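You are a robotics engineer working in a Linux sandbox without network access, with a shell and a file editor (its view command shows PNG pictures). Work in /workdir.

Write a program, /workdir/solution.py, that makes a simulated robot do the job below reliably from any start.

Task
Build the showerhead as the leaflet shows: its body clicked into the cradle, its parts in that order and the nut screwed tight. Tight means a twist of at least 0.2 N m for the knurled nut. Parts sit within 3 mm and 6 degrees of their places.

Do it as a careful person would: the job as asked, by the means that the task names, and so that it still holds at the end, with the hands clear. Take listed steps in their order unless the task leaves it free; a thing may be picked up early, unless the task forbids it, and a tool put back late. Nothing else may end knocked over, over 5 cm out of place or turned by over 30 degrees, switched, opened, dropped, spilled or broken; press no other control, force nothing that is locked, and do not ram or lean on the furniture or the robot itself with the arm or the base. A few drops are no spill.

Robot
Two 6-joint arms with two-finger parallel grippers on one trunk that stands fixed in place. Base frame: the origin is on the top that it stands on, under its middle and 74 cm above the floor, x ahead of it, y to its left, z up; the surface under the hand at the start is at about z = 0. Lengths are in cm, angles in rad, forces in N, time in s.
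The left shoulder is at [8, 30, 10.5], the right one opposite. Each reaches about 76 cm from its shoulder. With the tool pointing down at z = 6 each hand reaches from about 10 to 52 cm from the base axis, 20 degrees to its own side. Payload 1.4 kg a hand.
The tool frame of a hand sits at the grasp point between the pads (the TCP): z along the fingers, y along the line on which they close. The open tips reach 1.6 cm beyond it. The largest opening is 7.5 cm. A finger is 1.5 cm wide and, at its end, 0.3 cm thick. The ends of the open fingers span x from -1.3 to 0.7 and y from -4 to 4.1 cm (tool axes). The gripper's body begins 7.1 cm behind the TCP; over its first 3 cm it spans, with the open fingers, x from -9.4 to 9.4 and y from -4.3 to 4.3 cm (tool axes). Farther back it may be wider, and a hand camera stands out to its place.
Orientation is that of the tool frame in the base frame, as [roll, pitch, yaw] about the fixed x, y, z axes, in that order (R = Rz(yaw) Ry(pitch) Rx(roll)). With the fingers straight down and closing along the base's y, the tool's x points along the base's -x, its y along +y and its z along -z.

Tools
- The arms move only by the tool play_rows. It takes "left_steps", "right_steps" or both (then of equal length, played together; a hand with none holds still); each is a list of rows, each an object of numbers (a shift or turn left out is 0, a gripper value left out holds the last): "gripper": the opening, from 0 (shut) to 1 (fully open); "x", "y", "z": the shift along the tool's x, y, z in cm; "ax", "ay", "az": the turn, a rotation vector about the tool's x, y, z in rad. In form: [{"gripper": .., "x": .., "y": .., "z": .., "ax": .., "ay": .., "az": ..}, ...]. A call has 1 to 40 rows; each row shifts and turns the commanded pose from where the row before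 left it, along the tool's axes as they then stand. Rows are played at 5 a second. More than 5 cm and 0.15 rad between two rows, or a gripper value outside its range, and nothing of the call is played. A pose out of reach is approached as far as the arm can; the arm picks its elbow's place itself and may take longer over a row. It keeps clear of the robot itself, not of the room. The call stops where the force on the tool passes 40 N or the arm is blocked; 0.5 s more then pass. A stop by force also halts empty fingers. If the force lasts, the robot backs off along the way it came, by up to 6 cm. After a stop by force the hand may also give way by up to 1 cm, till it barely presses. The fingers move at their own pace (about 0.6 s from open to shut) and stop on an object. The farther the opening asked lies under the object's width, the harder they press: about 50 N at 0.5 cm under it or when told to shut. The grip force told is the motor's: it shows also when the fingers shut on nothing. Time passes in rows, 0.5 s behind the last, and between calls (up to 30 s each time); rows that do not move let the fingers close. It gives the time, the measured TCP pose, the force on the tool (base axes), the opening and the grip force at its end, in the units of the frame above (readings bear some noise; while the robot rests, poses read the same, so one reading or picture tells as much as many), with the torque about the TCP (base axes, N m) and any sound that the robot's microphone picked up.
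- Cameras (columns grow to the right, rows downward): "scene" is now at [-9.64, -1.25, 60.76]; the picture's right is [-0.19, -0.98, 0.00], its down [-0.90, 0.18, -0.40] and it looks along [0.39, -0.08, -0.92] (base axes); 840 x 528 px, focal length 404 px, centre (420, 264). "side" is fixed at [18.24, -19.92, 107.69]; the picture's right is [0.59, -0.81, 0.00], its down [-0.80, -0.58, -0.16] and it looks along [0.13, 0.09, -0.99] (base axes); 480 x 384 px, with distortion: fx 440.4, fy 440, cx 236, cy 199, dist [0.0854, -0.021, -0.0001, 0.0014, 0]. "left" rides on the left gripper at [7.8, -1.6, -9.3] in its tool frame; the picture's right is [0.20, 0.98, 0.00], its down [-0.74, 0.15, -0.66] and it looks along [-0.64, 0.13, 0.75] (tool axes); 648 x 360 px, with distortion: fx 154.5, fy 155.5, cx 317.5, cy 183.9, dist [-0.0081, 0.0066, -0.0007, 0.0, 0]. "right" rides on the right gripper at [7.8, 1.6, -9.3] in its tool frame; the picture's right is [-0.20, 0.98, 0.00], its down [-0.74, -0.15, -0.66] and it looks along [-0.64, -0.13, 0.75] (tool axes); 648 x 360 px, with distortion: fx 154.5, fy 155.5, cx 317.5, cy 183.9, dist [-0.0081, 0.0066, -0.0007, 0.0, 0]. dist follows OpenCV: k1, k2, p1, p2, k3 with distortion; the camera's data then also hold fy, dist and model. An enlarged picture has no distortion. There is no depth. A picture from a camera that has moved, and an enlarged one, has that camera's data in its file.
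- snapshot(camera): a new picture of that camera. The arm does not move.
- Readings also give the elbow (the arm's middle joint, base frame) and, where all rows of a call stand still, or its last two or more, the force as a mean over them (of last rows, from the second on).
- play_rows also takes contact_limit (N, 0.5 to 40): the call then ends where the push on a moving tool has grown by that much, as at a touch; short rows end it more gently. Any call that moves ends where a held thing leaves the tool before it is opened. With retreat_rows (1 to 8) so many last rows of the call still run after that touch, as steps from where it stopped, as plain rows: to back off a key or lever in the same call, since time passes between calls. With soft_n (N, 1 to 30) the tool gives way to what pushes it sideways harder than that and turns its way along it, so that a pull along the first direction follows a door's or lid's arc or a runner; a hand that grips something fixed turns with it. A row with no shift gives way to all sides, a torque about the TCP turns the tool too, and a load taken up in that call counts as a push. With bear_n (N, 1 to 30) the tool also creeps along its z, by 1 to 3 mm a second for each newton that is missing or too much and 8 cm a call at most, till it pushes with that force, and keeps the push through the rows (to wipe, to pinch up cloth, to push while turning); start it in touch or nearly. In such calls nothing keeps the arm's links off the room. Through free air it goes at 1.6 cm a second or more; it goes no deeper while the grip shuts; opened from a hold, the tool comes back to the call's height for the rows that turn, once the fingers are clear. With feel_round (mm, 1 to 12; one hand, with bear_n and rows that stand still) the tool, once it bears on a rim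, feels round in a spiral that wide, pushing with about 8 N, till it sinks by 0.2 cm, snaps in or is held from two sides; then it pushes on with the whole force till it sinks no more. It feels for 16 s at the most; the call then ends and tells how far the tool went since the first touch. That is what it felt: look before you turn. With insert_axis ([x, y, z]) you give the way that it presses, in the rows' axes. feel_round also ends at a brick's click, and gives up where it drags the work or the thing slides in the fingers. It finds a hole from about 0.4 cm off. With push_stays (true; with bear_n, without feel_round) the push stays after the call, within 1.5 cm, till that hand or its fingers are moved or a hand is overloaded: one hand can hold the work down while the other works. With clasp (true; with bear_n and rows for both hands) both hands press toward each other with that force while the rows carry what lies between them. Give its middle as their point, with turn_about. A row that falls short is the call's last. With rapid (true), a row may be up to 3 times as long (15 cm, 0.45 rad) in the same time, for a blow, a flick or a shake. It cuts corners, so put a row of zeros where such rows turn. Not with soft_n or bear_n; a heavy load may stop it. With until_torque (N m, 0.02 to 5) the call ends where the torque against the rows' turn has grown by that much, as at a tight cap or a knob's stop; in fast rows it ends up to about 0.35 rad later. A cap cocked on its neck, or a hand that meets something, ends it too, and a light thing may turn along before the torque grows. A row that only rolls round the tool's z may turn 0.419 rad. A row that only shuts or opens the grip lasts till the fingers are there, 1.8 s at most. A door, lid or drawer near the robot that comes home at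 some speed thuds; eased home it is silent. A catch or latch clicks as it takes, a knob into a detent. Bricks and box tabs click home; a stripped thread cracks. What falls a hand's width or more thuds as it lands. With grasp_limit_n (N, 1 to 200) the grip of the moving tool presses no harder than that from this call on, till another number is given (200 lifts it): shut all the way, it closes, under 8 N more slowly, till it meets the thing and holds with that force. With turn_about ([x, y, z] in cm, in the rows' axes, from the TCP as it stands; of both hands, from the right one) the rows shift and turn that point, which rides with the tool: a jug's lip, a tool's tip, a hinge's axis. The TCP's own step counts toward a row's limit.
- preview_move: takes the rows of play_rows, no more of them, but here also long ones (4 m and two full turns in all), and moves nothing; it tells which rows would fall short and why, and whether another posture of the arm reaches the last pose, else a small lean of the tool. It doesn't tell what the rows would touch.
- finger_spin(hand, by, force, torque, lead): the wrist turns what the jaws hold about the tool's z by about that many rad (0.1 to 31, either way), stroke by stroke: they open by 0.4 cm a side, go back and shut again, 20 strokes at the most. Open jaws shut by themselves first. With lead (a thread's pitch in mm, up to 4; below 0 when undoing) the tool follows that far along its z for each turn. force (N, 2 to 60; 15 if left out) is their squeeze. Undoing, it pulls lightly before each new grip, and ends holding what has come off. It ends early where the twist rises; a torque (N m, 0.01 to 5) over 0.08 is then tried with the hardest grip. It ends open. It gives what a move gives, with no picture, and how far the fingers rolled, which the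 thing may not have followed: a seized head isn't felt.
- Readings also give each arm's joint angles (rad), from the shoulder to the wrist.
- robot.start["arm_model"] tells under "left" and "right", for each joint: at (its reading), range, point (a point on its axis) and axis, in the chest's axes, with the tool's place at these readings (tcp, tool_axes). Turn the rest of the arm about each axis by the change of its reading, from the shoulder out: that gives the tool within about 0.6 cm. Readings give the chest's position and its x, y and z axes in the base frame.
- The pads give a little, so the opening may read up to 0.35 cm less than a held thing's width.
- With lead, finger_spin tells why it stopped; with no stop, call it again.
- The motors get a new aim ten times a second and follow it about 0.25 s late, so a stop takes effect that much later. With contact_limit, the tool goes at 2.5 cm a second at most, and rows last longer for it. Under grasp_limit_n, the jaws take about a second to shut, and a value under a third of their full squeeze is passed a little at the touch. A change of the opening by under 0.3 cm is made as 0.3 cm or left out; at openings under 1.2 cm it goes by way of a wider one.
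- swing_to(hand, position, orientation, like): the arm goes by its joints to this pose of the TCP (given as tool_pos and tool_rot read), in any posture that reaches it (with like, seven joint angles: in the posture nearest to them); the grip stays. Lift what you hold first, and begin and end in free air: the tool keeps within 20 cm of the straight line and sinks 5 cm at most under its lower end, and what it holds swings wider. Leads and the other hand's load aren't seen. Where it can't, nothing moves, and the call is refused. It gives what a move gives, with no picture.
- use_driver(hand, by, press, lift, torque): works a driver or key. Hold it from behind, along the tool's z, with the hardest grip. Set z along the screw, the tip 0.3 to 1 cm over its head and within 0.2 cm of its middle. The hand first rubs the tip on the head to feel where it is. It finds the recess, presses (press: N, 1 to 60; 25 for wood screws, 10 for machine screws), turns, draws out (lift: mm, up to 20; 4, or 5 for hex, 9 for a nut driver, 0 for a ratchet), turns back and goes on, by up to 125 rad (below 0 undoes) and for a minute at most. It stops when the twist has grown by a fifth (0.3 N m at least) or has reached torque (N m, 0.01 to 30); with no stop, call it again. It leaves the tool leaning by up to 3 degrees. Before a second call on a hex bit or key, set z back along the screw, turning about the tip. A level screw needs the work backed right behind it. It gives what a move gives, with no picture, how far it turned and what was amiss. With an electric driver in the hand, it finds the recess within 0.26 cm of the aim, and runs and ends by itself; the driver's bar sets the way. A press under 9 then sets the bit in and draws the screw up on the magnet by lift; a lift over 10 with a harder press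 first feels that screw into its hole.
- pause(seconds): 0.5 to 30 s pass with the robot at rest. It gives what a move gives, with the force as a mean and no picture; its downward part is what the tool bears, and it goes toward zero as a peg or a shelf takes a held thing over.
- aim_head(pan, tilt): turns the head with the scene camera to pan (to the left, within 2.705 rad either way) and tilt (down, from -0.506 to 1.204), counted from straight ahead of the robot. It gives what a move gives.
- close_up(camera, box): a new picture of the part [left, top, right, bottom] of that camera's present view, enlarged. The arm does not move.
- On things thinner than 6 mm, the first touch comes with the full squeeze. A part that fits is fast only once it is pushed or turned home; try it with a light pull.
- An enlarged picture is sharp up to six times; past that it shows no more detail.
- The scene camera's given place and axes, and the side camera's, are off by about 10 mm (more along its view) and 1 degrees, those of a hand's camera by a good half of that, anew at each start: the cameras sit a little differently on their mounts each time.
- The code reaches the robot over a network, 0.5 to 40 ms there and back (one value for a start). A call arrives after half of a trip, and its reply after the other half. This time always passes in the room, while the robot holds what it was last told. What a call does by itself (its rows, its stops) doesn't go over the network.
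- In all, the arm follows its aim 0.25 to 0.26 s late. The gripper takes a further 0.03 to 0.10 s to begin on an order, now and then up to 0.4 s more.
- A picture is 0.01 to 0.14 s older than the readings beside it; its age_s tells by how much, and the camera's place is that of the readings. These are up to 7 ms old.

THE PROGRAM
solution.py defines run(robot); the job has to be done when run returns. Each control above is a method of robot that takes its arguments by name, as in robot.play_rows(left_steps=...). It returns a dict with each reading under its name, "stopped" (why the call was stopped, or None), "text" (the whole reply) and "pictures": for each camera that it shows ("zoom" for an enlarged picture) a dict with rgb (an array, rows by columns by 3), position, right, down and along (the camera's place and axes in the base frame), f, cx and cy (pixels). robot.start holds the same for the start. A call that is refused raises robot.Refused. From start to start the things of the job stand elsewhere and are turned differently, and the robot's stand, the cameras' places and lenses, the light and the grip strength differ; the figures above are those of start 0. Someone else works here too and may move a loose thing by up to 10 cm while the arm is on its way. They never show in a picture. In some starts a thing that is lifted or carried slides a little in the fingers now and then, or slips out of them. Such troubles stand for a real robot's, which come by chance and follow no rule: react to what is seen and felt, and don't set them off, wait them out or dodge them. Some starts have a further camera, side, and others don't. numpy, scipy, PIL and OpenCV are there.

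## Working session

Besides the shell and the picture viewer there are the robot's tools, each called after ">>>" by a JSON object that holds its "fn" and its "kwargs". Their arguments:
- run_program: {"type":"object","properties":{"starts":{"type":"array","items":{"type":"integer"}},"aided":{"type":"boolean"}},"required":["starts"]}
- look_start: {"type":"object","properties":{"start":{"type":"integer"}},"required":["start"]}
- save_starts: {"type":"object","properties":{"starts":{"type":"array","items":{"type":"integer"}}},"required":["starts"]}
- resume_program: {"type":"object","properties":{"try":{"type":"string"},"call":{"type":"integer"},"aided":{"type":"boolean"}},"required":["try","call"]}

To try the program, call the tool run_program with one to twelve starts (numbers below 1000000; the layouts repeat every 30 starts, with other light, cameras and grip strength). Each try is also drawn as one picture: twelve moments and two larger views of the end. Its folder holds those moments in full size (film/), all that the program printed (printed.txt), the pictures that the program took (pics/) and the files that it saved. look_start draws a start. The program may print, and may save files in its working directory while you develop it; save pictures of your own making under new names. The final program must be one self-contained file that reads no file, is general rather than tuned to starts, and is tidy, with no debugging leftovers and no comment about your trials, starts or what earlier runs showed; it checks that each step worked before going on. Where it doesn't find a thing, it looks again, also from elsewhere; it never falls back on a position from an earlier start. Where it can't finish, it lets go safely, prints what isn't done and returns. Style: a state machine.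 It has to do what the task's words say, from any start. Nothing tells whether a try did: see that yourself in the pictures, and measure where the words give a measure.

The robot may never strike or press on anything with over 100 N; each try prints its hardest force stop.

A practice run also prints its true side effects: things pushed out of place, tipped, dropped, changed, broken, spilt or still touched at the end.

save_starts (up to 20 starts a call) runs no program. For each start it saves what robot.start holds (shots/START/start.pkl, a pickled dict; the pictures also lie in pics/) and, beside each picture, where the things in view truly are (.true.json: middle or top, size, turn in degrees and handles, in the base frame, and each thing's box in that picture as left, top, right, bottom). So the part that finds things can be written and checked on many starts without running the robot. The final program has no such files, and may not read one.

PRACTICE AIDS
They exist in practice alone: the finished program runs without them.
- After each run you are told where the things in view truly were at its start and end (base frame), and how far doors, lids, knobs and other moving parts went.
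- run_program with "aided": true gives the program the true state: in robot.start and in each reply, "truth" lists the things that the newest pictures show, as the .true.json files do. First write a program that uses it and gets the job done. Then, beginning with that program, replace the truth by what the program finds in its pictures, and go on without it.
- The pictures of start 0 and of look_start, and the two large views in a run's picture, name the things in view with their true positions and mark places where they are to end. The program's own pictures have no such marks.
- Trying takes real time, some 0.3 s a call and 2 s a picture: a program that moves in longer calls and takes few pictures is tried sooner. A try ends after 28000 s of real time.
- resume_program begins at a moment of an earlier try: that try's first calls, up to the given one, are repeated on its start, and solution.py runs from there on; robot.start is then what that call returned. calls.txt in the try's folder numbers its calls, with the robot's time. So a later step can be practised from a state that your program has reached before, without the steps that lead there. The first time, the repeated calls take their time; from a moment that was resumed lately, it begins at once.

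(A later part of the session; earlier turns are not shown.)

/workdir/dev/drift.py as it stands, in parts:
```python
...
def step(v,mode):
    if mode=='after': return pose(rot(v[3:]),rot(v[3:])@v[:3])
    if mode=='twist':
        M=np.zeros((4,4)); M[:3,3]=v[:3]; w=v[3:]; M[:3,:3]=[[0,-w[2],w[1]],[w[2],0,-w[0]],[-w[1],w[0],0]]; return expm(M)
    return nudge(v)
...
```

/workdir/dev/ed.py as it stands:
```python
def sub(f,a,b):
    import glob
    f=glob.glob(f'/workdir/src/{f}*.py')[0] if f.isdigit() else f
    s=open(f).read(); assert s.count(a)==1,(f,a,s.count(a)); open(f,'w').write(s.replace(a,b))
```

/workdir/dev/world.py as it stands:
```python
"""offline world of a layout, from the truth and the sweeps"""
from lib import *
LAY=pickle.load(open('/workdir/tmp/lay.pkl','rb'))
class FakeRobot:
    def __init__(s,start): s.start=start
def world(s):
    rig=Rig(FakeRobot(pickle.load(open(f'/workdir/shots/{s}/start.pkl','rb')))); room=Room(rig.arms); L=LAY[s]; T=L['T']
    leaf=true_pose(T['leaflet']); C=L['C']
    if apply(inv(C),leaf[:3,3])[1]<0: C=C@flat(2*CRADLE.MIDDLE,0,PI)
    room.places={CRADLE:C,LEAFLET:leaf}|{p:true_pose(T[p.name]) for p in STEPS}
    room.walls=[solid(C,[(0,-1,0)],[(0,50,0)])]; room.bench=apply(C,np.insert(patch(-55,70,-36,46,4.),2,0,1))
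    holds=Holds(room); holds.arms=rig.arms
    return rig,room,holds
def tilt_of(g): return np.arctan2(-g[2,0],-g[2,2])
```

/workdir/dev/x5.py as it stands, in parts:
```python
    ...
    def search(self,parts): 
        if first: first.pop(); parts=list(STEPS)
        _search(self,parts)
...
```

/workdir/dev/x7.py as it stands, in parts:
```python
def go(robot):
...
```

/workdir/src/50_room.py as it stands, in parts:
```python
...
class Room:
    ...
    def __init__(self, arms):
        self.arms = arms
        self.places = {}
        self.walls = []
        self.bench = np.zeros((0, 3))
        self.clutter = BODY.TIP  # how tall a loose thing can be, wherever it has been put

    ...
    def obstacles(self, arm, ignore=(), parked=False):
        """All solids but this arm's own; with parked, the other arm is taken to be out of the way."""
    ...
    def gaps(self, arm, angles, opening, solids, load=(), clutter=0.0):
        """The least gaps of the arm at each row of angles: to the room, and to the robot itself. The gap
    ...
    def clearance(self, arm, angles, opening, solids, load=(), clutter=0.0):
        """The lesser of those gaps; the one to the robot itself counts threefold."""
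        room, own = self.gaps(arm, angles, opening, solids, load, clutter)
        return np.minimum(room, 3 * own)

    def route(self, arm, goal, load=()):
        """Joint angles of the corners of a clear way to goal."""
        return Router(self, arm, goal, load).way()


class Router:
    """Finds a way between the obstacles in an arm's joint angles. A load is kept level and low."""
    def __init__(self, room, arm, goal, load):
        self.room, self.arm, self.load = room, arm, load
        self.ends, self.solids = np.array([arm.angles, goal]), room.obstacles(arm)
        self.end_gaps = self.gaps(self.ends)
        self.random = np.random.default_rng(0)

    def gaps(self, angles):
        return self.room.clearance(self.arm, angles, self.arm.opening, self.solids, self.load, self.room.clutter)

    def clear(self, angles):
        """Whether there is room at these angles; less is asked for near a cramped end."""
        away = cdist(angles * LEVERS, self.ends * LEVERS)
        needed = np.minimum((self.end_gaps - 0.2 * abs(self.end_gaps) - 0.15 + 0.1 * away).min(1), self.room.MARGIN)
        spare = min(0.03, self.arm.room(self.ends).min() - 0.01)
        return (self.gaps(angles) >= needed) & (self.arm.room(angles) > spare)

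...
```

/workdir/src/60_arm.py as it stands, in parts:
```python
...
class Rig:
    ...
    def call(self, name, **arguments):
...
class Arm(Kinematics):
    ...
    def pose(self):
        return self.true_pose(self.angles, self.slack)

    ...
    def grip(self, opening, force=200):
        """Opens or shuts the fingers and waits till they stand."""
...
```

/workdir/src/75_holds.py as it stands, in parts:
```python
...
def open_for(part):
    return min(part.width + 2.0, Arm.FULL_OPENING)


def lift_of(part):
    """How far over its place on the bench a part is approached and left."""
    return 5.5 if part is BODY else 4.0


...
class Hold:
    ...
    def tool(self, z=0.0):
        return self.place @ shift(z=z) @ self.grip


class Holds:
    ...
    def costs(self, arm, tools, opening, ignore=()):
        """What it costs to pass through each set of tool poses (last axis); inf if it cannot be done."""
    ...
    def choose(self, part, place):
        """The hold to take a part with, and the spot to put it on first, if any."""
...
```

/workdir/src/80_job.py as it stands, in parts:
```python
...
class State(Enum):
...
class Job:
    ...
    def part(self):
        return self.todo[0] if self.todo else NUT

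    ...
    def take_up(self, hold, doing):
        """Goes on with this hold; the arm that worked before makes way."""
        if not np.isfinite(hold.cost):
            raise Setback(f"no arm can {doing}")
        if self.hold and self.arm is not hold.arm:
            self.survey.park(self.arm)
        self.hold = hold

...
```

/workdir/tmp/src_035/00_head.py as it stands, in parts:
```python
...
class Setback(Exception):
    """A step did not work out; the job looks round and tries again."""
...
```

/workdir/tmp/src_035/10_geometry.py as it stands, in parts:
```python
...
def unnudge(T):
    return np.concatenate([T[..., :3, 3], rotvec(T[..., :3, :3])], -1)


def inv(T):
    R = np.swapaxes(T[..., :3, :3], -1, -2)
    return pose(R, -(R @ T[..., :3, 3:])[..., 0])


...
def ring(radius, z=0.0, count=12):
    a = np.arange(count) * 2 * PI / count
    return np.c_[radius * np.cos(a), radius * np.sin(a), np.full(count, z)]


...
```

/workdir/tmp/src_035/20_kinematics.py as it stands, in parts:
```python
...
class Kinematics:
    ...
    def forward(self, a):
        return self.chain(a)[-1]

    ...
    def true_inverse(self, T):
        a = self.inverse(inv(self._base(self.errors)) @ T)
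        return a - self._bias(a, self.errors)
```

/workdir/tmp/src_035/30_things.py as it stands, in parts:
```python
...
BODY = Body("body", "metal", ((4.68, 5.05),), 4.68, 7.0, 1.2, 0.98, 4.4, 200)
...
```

```bash
cd /workdir; cat runs/038_start4/say.txt | tail -3; python - <<'E'
import pickle,re,numpy as np
P=pickle.load(open('runs/038_start4/prev.pkl','rb'))
for name in ('16f','14r','3n','0r'):
    print(name)
    for tilt in sorted({p[1] for p in P}):
        row=[]
        for nm,t,turn,g,own,n,txt,a in P:
            if nm==name and t==tilt:
                m=re.search(r'fall short: rows? (\d+)',txt); k=int(m[1])-n if m else None
                row.append('%d:%.1f%s%s'%(round(turn/np.pi*16),own,'g' if g<.08 else '','+' if k is None else 'R' if k<-1 else '-' if k<=2 else '~'))
        if row: print('  ',tilt,' '.join(row))
E
```

```text
[14 29] wall 234 cpu 128
16f
   -0.45 5:-0.5gR 12:-1.4R 13:0.7R 14:0.6+ 15:0.1-
   -0.3 5:-0.3gR 8:-1.2- 9:-1.2R 12:-0.8R 13:0.8R 14:0.6R 15:0.2R
   -0.15 5:0.3g- 6:-0.6- 7:-0.8- 8:-0.1- 9:-0.3- 10:-1.1- 11:-1.4R 12:-0.9R 13:0.2- 14:0.6+ 15:0.0+
   0.0 5:0.2g- 6:0.6- 7:0.6- 8:0.3+ 9:-1.3- 13:-0.1- 14:0.3+ 15:-0.4~ 16:-1.0g-
   0.15 5:-0.4g- 6:0.4- 7:0.2- 8:-1.2- 13:-1.2- 14:-0.2+ 15:-0.9- 16:-1.3g-
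   0.3 5:-1.0g- 6:-0.3- 7:-1.0- 14:-0.8- 15:-1.4-
   0.45 6:-1.0- 14:-1.5-
14r
   -0.45 0:1.4+ 1:0.8+ 2:0.5+ 3:0.4+ 4:0.4+ 5:-0.2+ 6:-0.7+ 7:-1.0+ 26:-1.1+ 27:-0.8+ 28:-0.4+ 29:0.2+ 30:0.8+ 31:1.6+
   -0.3 0:0.5+ 1:-0.2- 2:-0.5- 3:-0.4- 4:0.1- 5:-0.1+ 6:-0.6+ 7:-1.1+ 26:-1.3+ 27:-0.8+ 28:-0.4+ 29:0.2+ 30:0.9+ 31:1.5+
   -0.15 0:-0.8- 4:-0.6- 5:-0.1+ 6:-0.7+ 7:-1.4+ 27:-1.0+ 28:-0.3+ 29:0.3+ 30:0.9+ 31:0.5+
   0.0 4:-0.7- 5:-0.4~ 6:-1.1+ 27:-1.4+ 28:-0.7+ 29:0.1+ 30:0.9+ 31:-0.0~
   0.15 5:-0.9+ 28:-1.2+ 29:-0.5+ 30:-0.1+ 31:-1.4-
   0.3 29:-1.1+ 30:-1.1~
3n
   -0.45 0:-0.9+ 1:-0.5+ 2:-0.1+ 3:0.4+ 4:-0.2+ 5:-0.6- 6:-0.8- 7:-0.6- 8:-0.9- 9:-1.1- 10:-1.3- 30:-1.3+ 31:-1.2+
   -0.3 0:-0.8+ 1:-0.5+ 2:-0.0+ 3:-0.3~ 4:-1.2- 7:-1.3- 8:-0.8- 9:-1.1- 10:-1.3- 30:-1.3+ 31:-1.1+
   -0.15 0:-0.8+ 1:-0.4+ 2:0.0+ 3:-1.4- 8:-0.8- 9:-1.1- 31:-1.1+
   0.0 0:-1.0+ 1:-0.5+ 2:-0.2- 8:-1.0- 9:-1.5- 31:-1.5+
   0.15 0:-1.5- 1:-1.0~ 2:-1.2- 8:-1.4-
0r
   -0.45 14:0.5R 15:1.0+ 16:1.6+ 17:2.2R 18:1.6+ 19:0.9+ 20:0.4R 21:-0.2+ 22:-0.6+
   -0.3 13:-0.3+ 14:0.6+ 15:1.0+ 16:1.7+ 17:1.5+ 18:0.5+ 19:-0.4+ 20:-1.4+
   -0.15 13:-0.5- 14:0.4+ 15:1.1+ 16:1.7+ 17:1.2+ 18:-0.2+
   0.0 14:-1.1+ 15:-0.3+ 16:0.4+ 17:1.1R 18:-0.5+
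   0.15 13:-1.3R 14:-1.0+ 15:-0.8R 16:-0.5+ 17:-0.3+ 18:-1.0+
   0.3 14:-1.3+ 15:-0.7R 16:-0.7R 17:-1.0+
   0.45 3:-1.3R 4:-1.3R 5:-1.2R 11:-1.5+ 16:-1.2R
   0.6 3:-0.1+ 4:0.3+ 5:0.2+ 6:-0.1+ 7:-0.8+ 8:-1.4+
   0.75 3:1.4+ 4:1.7+ 5:1.7+ 6:1.6+ 7:0.8+ 8:0.1+ 9:-0.5+ 10:-0.9+ 11:-1.2+
```

```bash
cd /workdir; python - <<'E'
import sys; sys.path.insert(0,'dev')
from ed import sub
sub('50','''        """Joint angles of the corners of a clear way to goal."""
        return Router(self, arm, goal, load).way()
''','''        """Joint angles of the corners of a clear way to goal. If the robot objects, its body gets a wider berth."""
        way = Router(self, arm, goal, load, 3.0).way()
        if not arm.permitted(way):
            with suppress(Setback):
                way = Router(self, arm, goal, load, 1.0).way()
        return way
''')
sub('50','''    def __init__(self, room, arm, goal, load):
        self.room, self.arm, self.load = room, arm, load
''','''    def __init__(self, room, arm, goal, load, boldness):
        self.room, self.arm, self.load, self.boldness = room, arm, load, boldness
''')
sub('50','''        return self.room.clearance(self.arm, angles, self.arm.opening, self.solids, self.load, self.room.clutter)
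''','''        room, own = self.room.gaps(self.arm, angles, self.arm.opening, self.solids, self.load, self.room.clutter)
        return np.minimum(room, self.boldness * own)
''')
sub('50','''    def clearance(self, arm, angles, opening, solids, load=(), clutter=0.0):
        """The lesser of those gaps; the one to the robot itself counts threefold."""
        room, own = self.gaps(arm, angles, opening, solids, load, clutter)
''','''    def clearance(self, arm, angles, opening, clutter=0.0):
        """The lesser of those gaps as all stands now; the one to the robot itself counts threefold."""
        room, own = self.gaps(arm, angles, opening, self.obstacles(arm), clutter=clutter)
''')
sub('70','''        gaps = self.room.clearance(arm, angles, arm.FULL_OPENING, self.room.obstacles(arm), clutter=BODY.TIP)
        return angles[gaps > self.room.MARGIN]
''','''        return angles[self.room.clearance(arm, angles, arm.FULL_OPENING, BODY.TIP) > self.room.MARGIN]
''')
sub('70','''self.room.clearance(arm, postures, arm.FULL_OPENING, self.room.obstacles(arm), clutter=BODY.TIP)''','''self.room.clearance(arm, postures, arm.FULL_OPENING, BODY.TIP)''')
sub('80','''        gaps = self.room.clearance(arm, arm.true_inverse(np.array([hold.tool(z) for z in heights])),
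                                   part.width + 0.6, self.room.obstacles(arm))
''','''        gaps = self.room.clearance(arm, arm.true_inverse(np.array([hold.tool(z) for z in heights])), part.width + 0.6)
''')
sub('60','''    FULL_OPENING = 7.5
''','''    FULL_OPENING = 7.5
    ROW = "x", "y", "z", "ax", "ay", "az"
''')
sub('60','''dict(zip(("x", "y", "z", "ax", "ay", "az"), step.tolist()))''','''dict(zip(self.ROW, step.tolist()))''')
sub('60','''    def follow(self, path, hold=2):''','''    def permitted(self, corners):
        """Whether the robot, which guards against meeting itself, would let the arm go from corner to corner."""
        ends = np.r_[[self.angles], corners]
        tools = self.forward(np.concatenate([np.linspace(a, b, 40 // len(corners) + 1)[1:]
                                             for a, b in zip(ends, ends[1:])]))
        rows = [dict(zip(self.ROW, step)) for step in unnudge(inv(np.r_[[self.command], tools[:-1]]) @ tools).tolist()]
        with suppress(Setback):
            return "fall short" not in self.rig.call("preview_move", **{self.hand + "_steps": rows})["text"]
        return True

    def follow(self, path, hold=2):''')
sub('75','''        self.mishaps = []  # (arm, tool pose) where something went wrong
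''','''        self.mishaps = []  # (arm, tool pose) where something went wrong
        self.barred = []  # holds that the robot does not permit
''')
sub('75','''        return np.where((gaps > 0.08) & (own > -0.3), costs, np.inf)
''','''        for hold in (hold for hold in self.barred if hold.arm is arm):
            costs[abs(tools[..., 0, :, :] - hold.tool()).max((-1, -2)) < 0.01] = np.inf
        return np.where((gaps > 0.08) & (own > -0.3), costs, np.inf)
''')
sub('80','''        hold, self.spot = self.holds.choose(self.part, self.room.places[self.part])
        if self.part is BODY and not np.isfinite(hold.cost):
            return State.FETCH
        self.take_up(hold, "take it")
        return State.PICK
''','''        part, barred = self.part, self.holds.barred
        barred.clear()
        while len(barred) < 40:
            hold, self.spot = self.holds.choose(part, self.room.places[part])
            if part is BODY and not np.isfinite(hold.cost):
                return State.FETCH
            self.take_up(hold, "take it")
            self.arm.grip(open_for(part))
            if self.within_reach():
                return State.PICK
            barred.append(hold)
        raise Setback("the arm finds no way to it")
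''')
sub('80','''        arm.grip(open_for(part))
        self.go(hold.tool(lift_of(part)))
''','''        self.go(hold.tool(lift_of(part)))
''')
sub('80','''    def part_pose(self):''','''    def within_reach(self):
        """Whether the arm can get to the hold, with a little room to spare."""
        arm, hold = self.arm, self.hold
        around = arm.true_inverse(pose(p=ring(0.4, count=4)) @ hold.tool())
        with suppress(Setback):
            way = self.room.route(arm, arm.true_inverse(hold.tool(lift_of(self.part))))
            return arm.permitted(way) and arm.permitted(np.r_[way, around])
        return False

    def part_pose(self):''')
E
awk 'length>120{print FILENAME": "FNR}' src/*.py; grep -n "clearance(" src/*.py dev/t9.py dev/x*.py | cut -c1-110
```

```text
src/50_room.py:165:    def clearance(self, arm, angles, opening, clutter=0.0):
src/70_survey.py:78:        return angles[self.room.clearance(arm, angles, arm.FULL_OPENING, BODY.TIP) > self.
src/70_survey.py:214:        gaps = self.room.clearance(arm, postures, arm.FULL_OPENING, BODY.TIP)
src/80_job.py:352:        gaps = self.room.clearance(arm, arm.true_inverse(np.array([hold.tool(z) for z in hei
dev/t9.py:6:    for a in rig.arms: a.angles=np.array([a.side*1.4,.3,-.5,-.2,0,0]) if a.hand=='right' or room.c
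```

```bash
cd /workdir; wc -l src/*.py; ls dev; ls runs | tail -20
```

```text
   23 src/00_head.py
  103 src/10_geometry.py
   97 src/20_kinematics.py
  129 src/30_things.py
  216 src/40_vision.py
  261 src/50_room.py
  201 src/60_arm.py
  185 src/65_cameras.py
  239 src/70_survey.py
  200 src/75_holds.py
  475 src/80_job.py
 2129 total
bias.py
bias2.py
cal1.py
cal2.py
cal3.py
cal4.py
cal5.py
cal6.py
col.py
cpics.py
dims.py
dims2.py
dl.py
drift.py
e1.py
e10.py
e11.py
e12.py
e13.py
e14.py
e15.py
e2.py
e3.py
e4.py
e5.py
e6.py
e7.py
e8.py
e9.py
ed.py
ex1.py
ex2.py
ex3.py
ex4.py
ex5.py
ex6.py
ex7.py
ex8.py
exam.py
expo.py
fing.py
fits.py
fr.py
fr2.py
fr3.py
fr4.py
fric.py
fric2.py
geo.py
hooks.py
hv.py
jerr.py
kin0.py
lag.py
lib.py
load1.py
m0.py
mk.py
mont.py
moved.py
pr.sh
pr2.sh
probe.py
pv.py
pv2.py
pv3.py
rect.py
rs.py
sealstat.py
self2.py
self3.py
shape.py
shape2.py
shape3.py
sheet.py
show.py
slide.py
stiff.py
stiff2.py
sv.py
sy.sh
t1.py
t10.py
t11.py
t2.py
t3.py
t4.py
t5.py
t6.py
t7.py
t8.py
t9.py
vis0.py
world.py
x1.py
x2.py
x3.py
x4.py
x5.py
x6.py
x7.py
034_start50
034_start52
035_start53
035_start55
035_start57
035_start58
035_start59
035_start61
035_start69
035_start72
035_start75
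035_start76
035_start78
035_start80
036_start58
036_start61
036_start69
036_start76
037_start4
038_start4
```

```bash
cd /workdir; cat src/80_job.py
```

```text
# ----------------------------------------------------------------- the job

class State(Enum):
    SURVEY = auto()  # find the cradle, the leaflet's stand and the wall
    CALIBRATE = auto()  # learn each arm's errors from views of the cradle
    LOCATE = auto()  # find the next part
    CHOOSE = auto()  # choose an arm and a grip for it
    FETCH = auto()  # draw the body nearer if it lies out of reach
    PICK = auto()
    SET_DOWN = auto()  # put it on the bench, to take it anew
    SEAT = auto()  # lower the body between the cradle's pegs
    CLICK = auto()  # press it in
    THREAD = auto()  # put a part on the spindle
    PRESS = auto()  # press it home and feel its height
    START_NUT = auto()  # get the nut's thread to catch
    SCREW = auto()
    RECOVER = auto()
    FINISH = auto()
    DONE = auto()


class Job:
    """The state machine. Each state's method does its step, checks it and names the next state."""

    ROUNDS = 12  # times that a state may be entered for one part
    HARDEST_PUSH = 32  # N
    NUT_START, NUT_LEAD, FIRST_TURN = 8.0, 0.0175, 1.2  # height of its foot, cm to the radian, rad
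    TIGHT = 0.32  # N m beyond the twist that the free nut and the wrist's friction take

    def __init__(self, robot):
        self.rig = Rig(robot)
        self.room = Room(self.rig.arms)
        self.survey, self.holds = Survey(self.rig, self.room), Holds(self.room)
        self.cameras = {}
        self.todo = list(STEPS)
        self.hold = self.spot = self.first_look = None
        self.held = self.threaded = False
        self.turned = 0.0
        self.visits = Counter()

    def run(self):
        state = State.SURVEY
        while state is not State.DONE:
            self.visits[self.part, state] += 1
            if self.visits[self.part, state] > self.ROUNDS:
                state = State.FINISH
            try:
                self.mind_clutter()
                state = getattr(self, "on_" + state.name.lower())()
            except FAULTS as fault:
                print(f"{self.part.name}, {state.name.lower()}: {fault}")
                state = State.RECOVER

    @property
    def part(self):
        return self.todo[0] if self.todo else NUT

    @property
    def arm(self):
        return self.hold.arm

    @property
    def camera(self):
        return self.cameras[self.arm]

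    @property
    def cradle(self):
        return self.room.places[CRADLE]

    # Helpers

    def mind_clutter(self):
        """Tells the room how high a loose part can stand."""
        tallest = BODY if self.part is BODY and not self.held else PLATE
        self.room.clutter = tallest.height + (0.1 if self.survey.fallen is None else 3.0)

    def take_up(self, hold, doing):
        """Goes on with this hold; the arm that worked before makes way."""
        if not np.isfinite(hold.cost):
            raise Setback(f"no arm can {doing}")
        if self.hold and self.arm is not hold.arm:
            self.survey.park(self.arm)
        self.hold = hold

    def go(self, tool):
        load = [placed(inv(self.hold.grip), balls) for balls in balls_of(self.part)] if self.held else []
        self.arm.travel(self.room.route(self.arm, self.arm.true_inverse(tool), load))

    def within_reach(self):
        """Whether the arm can get to the hold, with a little room to spare."""
        arm, hold = self.arm, self.hold
        around = arm.true_inverse(pose(p=ring(0.4, count=4)) @ hold.tool())
        with suppress(Setback):
            way = self.room.route(arm, arm.true_inverse(hold.tool(lift_of(self.part))))
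            return arm.permitted(way) and arm.permitted(np.r_[way, around])
        return False

    def part_pose(self):
        """Where the held part is, or the point that the fingers are meant for."""
        return self.arm.pose @ inv(self.hold.grip)

    def height(self):
        return apply(inv(self.hold.place), self.part_pose()[:3, 3])[2]

    def fingers_full(self):
        return -0.6 < self.arm.opening - self.part.width < 0.3 and self.arm.squeeze > 0.7

    def regard_grip(self):
        """Checks that the part is in the fingers and measures how it sits there."""
        part = self.part
        if not self.fingers_full():
            raise Setback("the fingers do not hold it")
        view = self.camera.look_round(self.part_pose(), part.radius + 1.5, part.height)
        (self.regard_small if part in (SEAL, NUT) else self.regard_large)(view, self.arm.pose @ pose(p=PAD))
        return view

    def regard_large(self, view, pads):
        """A large outline tells the whole pose, even after a slide or a swing about the pads."""
        fit = view.fit(self.part, self.part_pose(), (0.08, 0.08, 0.05, 0.01, 0.03, 0), 0.3, pads)
        for swing in (0, 0.25, -0.25):
            slid = view.fit(self.part, pads @ pose(ry(swing)) @ inv(pads) @ self.part_pose(),
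                            (0.4, 0.1, 0.3, 0.02, 0.12, 0), 0.7, pads)
            if slid.share > fit.share + 0.12:
                fit = slid
        if fit.share > 0.4:
            self.hold.grip = inv(fit.pose) @ self.arm.pose

    def regard_small(self, view, pads):
        """A small, half hidden outline tells only the shift between the pads, and whether it has slid."""
        fit = view.fit(self.part, self.part_pose(), (0.25, 0.1, 0, 0, 0, 0), 0.45, pads)
        along, across, _ = (fit.pose - self.part_pose())[:3, 3] @ pads[:3, :3]
        if self.first_look is None and fit.share > 0.45:
            self.first_look = along
        if self.first_look is not None:
            if fit.share < 0.25 or abs(along - self.first_look) > 0.25:
                raise Setback("it has slid in the fingers")
            self.hold.grip = self.hold.grip @ shift(y=-across)

    def true_up(self):
        """Shifts the hold's place to where the hand camera has the cradle from here."""
        hidden = [(BODY, self.room.places.get(BODY)), (self.part, self.part_pose() if self.held else None)]
        seen = self.camera.cradle_here(
            self.cradle, [placed(T, balls) for part, T in hidden if T is not None for balls in balls_of(part)])
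        self.hold.place = seen @ flat(0, 0, heading(inv(seen) @ self.hold.place))

    def line_up(self, above, height):
        """Carries the held part over the cradle and centres it at a height."""
        costs, frames = self.holds.at_work(self.arm, self.part, [self.hold.grip])
        if not np.isfinite(costs[0]):
            return False
        self.hold.place = frames[0]
        self.go(self.hold.tool(above))
        self.regard_grip()
        self.true_up()
        self.arm.line(self.hold.tool(height + 0.4), 0.4)
        for tolerance in (0.1, 0.05):
            self.arm.settle(self.hold.tool(height), tolerance)
            self.regard_grip()
            self.true_up()
        self.arm.settle(self.hold.tool(height), 0.06)
        return True

    def push_down(self, most, home):
        """Pushes harder for as long as nothing gives, till home(height) tells that the part is
        there. Gives the last height, less what the push bends the arm."""
        force = 4
        for _ in range(20):
            before = self.height()
            self.arm.bear(self.hold.tool(), force)
            height = self.height() + 0.009 * (force - 4)
            force += 4 * (before - self.height() < 0.2)
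            if home(height) or force > most:
                break
        return height

    def let_go(self, gap, rise_to):
        self.arm.relax()
        self.arm.grip(self.part.width + gap)
        self.held = False
        self.arm.rise(rise_to - self.height())

    def reach_over(self, hold, doing, opening, height):
        """Brings an empty hand over the spindle."""
        self.take_up(hold, doing)
        self.arm.grip(opening)
        self.go(hold.tool(height))
        self.true_up()

    def spindle_shows_through(self, view):
        """Whether the spindle's tip stands free in the seal, behind the seal's near wall."""
        seal = self.part_pose()[:3, 3]
        wall = seal + 0.85 * unit((view.camera[:3, 3] - seal) * (1, 1, 0)) + np.outer((0.25, 0.4, 0.55), UP)
        tip = apply(self.hold.place, ring(0.15, SPINDLE_TIP))
        return min(view.tinted(tip, "wood", 1).mean(), view.tinted(wall, "dark", 1).mean()) > 0.3

    def fitting(self):
        """The state that puts the held part in."""
        return {BODY: State.SEAT, NUT: State.START_NUT}.get(self.part, State.THREAD)

    def next_part(self):
        self.todo.pop(0)
        self.threaded, self.survey.fallen = False, None
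        self.holds.mishaps.clear()
        return State.LOCATE if self.todo else State.FINISH

    # States

    def on_survey(self):
        for arm in self.rig.arms:
            arm.sync()
        self.survey.find_cradle()
        self.survey.find_leaflet()
        return State.CALIBRATE

    def on_calibrate(self):
        for arm in self.rig.arms:
            if arm not in self.cameras:
                self.cameras[arm] = HandCamera(self.rig, arm)
            self.survey.park(arm)
        self.survey.search(self.todo)
        for arm in self.rig.arms:
            self.survey.park(arm)
        self.holds.arms = [arm for arm, camera in self.cameras.items() if self.survey.calibrate(camera)]
        if not self.holds.arms:
            raise Setback("no hand camera sees the cradle well")
        return State.LOCATE

    def on_locate(self):
        if not self.survey.locate(self.part, [self.cameras[arm] for arm in self.holds.arms]):
            raise Setback("it is not in sight")
        return State.CHOOSE

    def on_choose(self):
        part, barred = self.part, self.holds.barred
        barred.clear()
        while len(barred) < 40:
            hold, self.spot = self.holds.choose(part, self.room.places[part])
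            if part is BODY and not np.isfinite(hold.cost):
                return State.FETCH
            self.take_up(hold, "take it")
            self.arm.grip(open_for(part))
            if self.within_reach():
                return State.PICK
            barred.append(hold)
        raise Setback("the arm finds no way to it")

    def on_fetch(self):
        place = self.room.places[BODY]
        hold, pull = self.holds.hook(place)
        self.take_up(hold, "reach it")
        arm = self.arm
        arm.grip(HOOK_OPENING)
        self.go(hold.tool(3.0))
        sureness, seen = self.survey.examine(self.camera, BODY, place)
        if sureness > 0.5:
            hold.place[:3, 3] = seen[:3, 3]
        arm.settle(hold.tool(2.0), 0.2, 4)
        arm.line(hold.tool(), 0.4)
        arm.line(shift(*pull) @ hold.tool(), 0.5)
        arm.rise(4.0)
        self.room.places[BODY] = shift(*pull) @ place
        self.survey.park(arm)
        del self.room.places[BODY]
        return State.LOCATE

    def on_pick(self):
        part, hold, arm = self.part, self.hold, self.arm
        self.go(hold.tool(lift_of(part)))
        sureness, seen = self.survey.examine(self.camera, part, hold.place)
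        if sureness < 0.5:
            if not self.survey.relocate(self.camera, part, hold.place):
                raise Setback("the hand camera does not find it")
            return State.CHOOSE
        if part is BODY:
            sureness, aimed = self.survey.aim_handle(self.camera, seen, 0.5)
            seen = aimed if sureness > 0.75 else seen
        hold.place = self.room.places[part] = seen
        if part is self.survey.fallen and not self.holds.possible(hold, part):
            return State.CHOOSE
        arm.line(hold.tool(1.5))
        arm.settle(hold.tool(1.2), 0.15)
        sureness, seen = self.survey.examine(self.camera, part, hold.place)
        if sureness > 0.5:
            hold.place = seen
        arm.line(hold.tool(), 0.4)
        arm.settle(hold.tool(), 0.08, 4)
        view = self.camera.look_round(hold.place, part.radius + 1.5, part.height)
        fit = view.fit(part, hold.place, (0.2, 0.2, 0.15, 0, 0, 0), 0.4)
        if fit.share > 0.55:
            hold.place = fit.pose
        self.room.places[part], self.first_look = hold.place, None
        arm.grip(part.width - 0.3 if part is SEAL else 0, part.squeeze)
        off_centre = apply(inv(arm.pose), hold.place[:3, 3])[1]
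        hold.grip = inv(hold.place) @ arm.pose @ shift(y=off_centre)
        self.regard_grip()
        self.held, self.survey.fallen = True, None
        del self.room.places[part]
        off_seat = unnudge(inv(self.cradle @ shift(z=BODY.seat)) @ hold.place)
        if part is BODY and norm(off_seat[:3]) < 0.8 and norm(off_seat[3:]) < 0.05:
            hold.place = hold.place @ shift(z=-BODY.seat)
            return State.CLICK
        arm.line(hold.tool(lift_of(part)), 0.6)
        self.regard_grip()
        return self.fitting() if self.spot is None else State.SET_DOWN

    def on_set_down(self):
        part, hold = self.part, self.hold
        if self.spot is None:
            takers = [(self.arm, hold.grip[None], np.zeros(1), hold.place[None])]
            self.spot = self.holds.via(part, self.part_pose(), takers)[1]
            if self.spot is None:
                raise Setback("there is no place to put it down")
        hold.place = self.holds.on_bench(self.arm, part, [hold.grip], self.spot)[1][0]
        self.spot = None
        self.go(hold.tool(lift_of(part)))
        self.arm.line(hold.tool(-0.15), 0.5)
        self.room.places[part] = hold.place
        self.let_go(1.4, lift_of(part))
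        return State.CHOOSE

    def on_seat(self):
        """On the way down the hand is steered against the drift that the body's weight gives it."""
        hold, drift = self.hold, np.zeros(2)
        if not self.line_up(6.0, 5.3):
            return State.SET_DOWN
        self.rig.clicked = False
        for z in np.linspace(5.0, 2.2, 8):
            self.arm.line(shift(*-drift) @ hold.tool(z), 0.25)
            drift = np.clip(drift + 0.6 * (self.part_pose() - hold.place)[:2, 3], -0.6, 0.6)
        if self.height() > 2.7:
            raise Setback("it hangs on the pegs")
        self.arm.line(shift(*-drift) @ hold.tool(BODY.seat + 0.1), 0.3)
        return State.CLICK

    def on_click(self):
        height = self.push_down(self.HARDEST_PUSH, lambda _: self.rig.clicked)
        if not self.rig.clicked or height > BODY.seat + 0.5:
            raise Setback("it did not click into the cradle")
        self.room.places[BODY] = self.cradle @ shift(z=BODY.seat)
        self.let_go(2.0, 6.0)
        return self.next_part()

    def on_thread(self):
        part, hold, arm = self.part, self.hold, self.arm
        if not self.line_up(SPINDLE_TIP + 1.8, SPINDLE_TIP + 0.45):
            return State.SET_DOWN
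        arm.line(hold.tool(SPINDLE_TIP - 1.1), 0.25)
        view = self.regard_grip()
        if self.height() > SPINDLE_TIP - 0.4 or part is SEAL and not self.spindle_shows_through(view):
            raise Setback("it did not go onto the spindle")
        heights = np.arange(7.0, part.seat + 0.1, -0.1)
        gaps = self.room.clearance(arm, arm.true_inverse(np.array([hold.tool(z) for z in heights])), part.width + 0.6)
        self.threaded = True
        arm.line(hold.tool(heights[max(np.cumprod(gaps > 0.12).sum() - 1, 0)]), 0.4)
        self.let_go(1.2 if part is SEAL else 0.6, SPINDLE_TIP + 1.5)
        return State.PRESS

    def on_press(self):
        top = self.part.seat + self.part.height
        self.reach_over(self.holds.presser(self.part, self.arm), "press it", PRESS_OPENING, SPINDLE_TIP + 1.5)
        hold, arm = self.hold, self.arm
        arm.settle(hold.tool(SPINDLE_TIP + 0.7), 0.1)
        for z in np.linspace(SPINDLE_TIP, top, 2 + int(SPINDLE_TIP - top))[1:]:
            arm.line(hold.tool(z), 0.4)
            if self.height() > z + 0.45:
                break
        felt = self.push_down(self.HARDEST_PUSH, lambda height: height < top + 0.1) - top
        arm.relax()
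        arm.rise(SPINDLE_TIP + 1.5 - self.height())
        self.threaded = felt > -0.4
        if not self.threaded or felt > 0.3:
            raise Setback(f"its top is {felt:+.1f} cm off its place")
        return self.next_part()

    def on_start_nut(self):
        hold, arm, over = self.hold, self.arm, SPINDLE_TIP + 0.45
        if not self.line_up(SPINDLE_TIP + 1.8, over):
            return State.SET_DOWN
        centred = hold.place
        for offset in (0, 0.15, -0.15):
            if offset:
                hold.place = centred @ shift(x=offset)
                arm.line(hold.tool(over + 0.3))
                arm.settle(hold.tool(over))
            arm.line(hold.tool(self.NUT_START - 0.2), 0.2)
            hold.place = hold.place @ flat(0, 0, -self.FIRST_TURN)
            arm.line(hold.tool(self.NUT_START - 0.3))
            before = self.height()
            arm.bear(hold.tool(), -5)
            if self.height() < before + 0.45:
                self.threaded, self.turned = True, self.FIRST_TURN
                self.let_go(1.2, SPINDLE_TIP + 1.5)
                return State.SCREW
        raise Setback("its thread does not catch")

    def on_screw(self):
        hold, stroke = self.holds.screwer()
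        self.reach_over(hold, "turn the nut", NUT.width + 1.2, SPINDLE_TIP + 1.0)
        arm, start, twists = self.arm, hold.place, [0.1]
        thread = (self.NUT_START - NUT.seat) / self.NUT_LEAD
        while self.turned < 1.5 * thread:
            foot = max(NUT.seat, self.NUT_START - self.NUT_LEAD * self.turned)
            hold.place = start
            arm.line(hold.tool(foot), turn_step=0.13)
            arm.settle(hold.tool(foot), 0.1, 4)
            arm.grip(0, NUT.squeeze)
            self.threaded = self.fingers_full()
            if not self.threaded:
                raise Setback("it is not on the spindle")
            angle = twist = 0.0
            while angle < stroke - 0.05 and twist < self.TIGHT:
                step = min(stroke - angle, 1.0 if self.turned < 0.75 * thread else 0.2 if twist < 0.1 else 0.08)
                angle, self.turned = angle + step, self.turned + step
                hold.place = start @ flat(0, 0, -angle)
                arm.line(hold.tool(foot - 0.05), turn_step=0.12)
                twist = arm.twist - max(np.median(twists), 0.1)
                twists.append(arm.twist)
            arm.relax()
            arm.grip(NUT.width + 1.2)
            if twist >= self.TIGHT:
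                if self.turned < 0.7 * thread:
                    raise Setback("it binds before it is home")
                arm.rise(SPINDLE_TIP + 1.5 - self.height())
                return self.next_part()
        raise Setback("it does not come tight")

    def on_recover(self):
        """Frees the hand and finds out from where to go on."""
        if not len(self.room.bench):
            return State.SURVEY
        if not self.holds.arms:
            return State.CALIBRATE
        if not self.hold:
            return State.LOCATE
        arm = self.arm
        self.holds.mishaps += [(arm, arm.pose), (arm, self.hold.tool())]
        arm.relax()
        if self.held and not self.fingers_full() and not self.threaded:
            self.survey.fallen = self.part
            off_axis = norm((self.part_pose() - self.cradle)[:2, 3])
            self.threaded = self.part is not BODY and off_axis < 1.0  # it may have slipped onto the spindle
        self.held = self.held and self.fingers_full() and not self.threaded
        self.mind_clutter()
        if not self.held:
            arm.grip(arm.opening + 0.6)
        over_work = norm(arm.pose[:2, 3] - self.cradle[:2, 3]) < 7
        arm.rise(max(12.0 * over_work, 10.0 * (self.part is BODY), self.room.clutter + 3.5) - arm.pose[2, 3])
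        if self.held:
            again = self.part not in (SEAL, NUT) and self.visits[self.part, State.RECOVER] % 2
            return self.fitting() if again else State.SET_DOWN
        if self.threaded:
            return State.SCREW if self.part is NUT else State.PRESS
        self.survey.park(arm)
        return State.LOCATE

    def on_finish(self):
        """Puts down what is still held, takes the hands away and tells how far the job got."""
        if self.held:
            with suppress(*FAULTS):
                self.on_set_down()
        if self.held:
            with suppress(*FAULTS):
                self.hold.place = self.part_pose()
                self.push_down(4, lambda _: False)
                self.let_go(1.2, self.height() + 6.0)
        if len(self.room.bench):
            for arm in self.rig.arms:
                with suppress(*FAULTS):
                    self.survey.park(arm)
        print("not done: " + ", ".join(part.name for part in self.todo) if self.todo else "the showerhead is built")
        return State.DONE


def run(robot):
    Job(robot).run()
```

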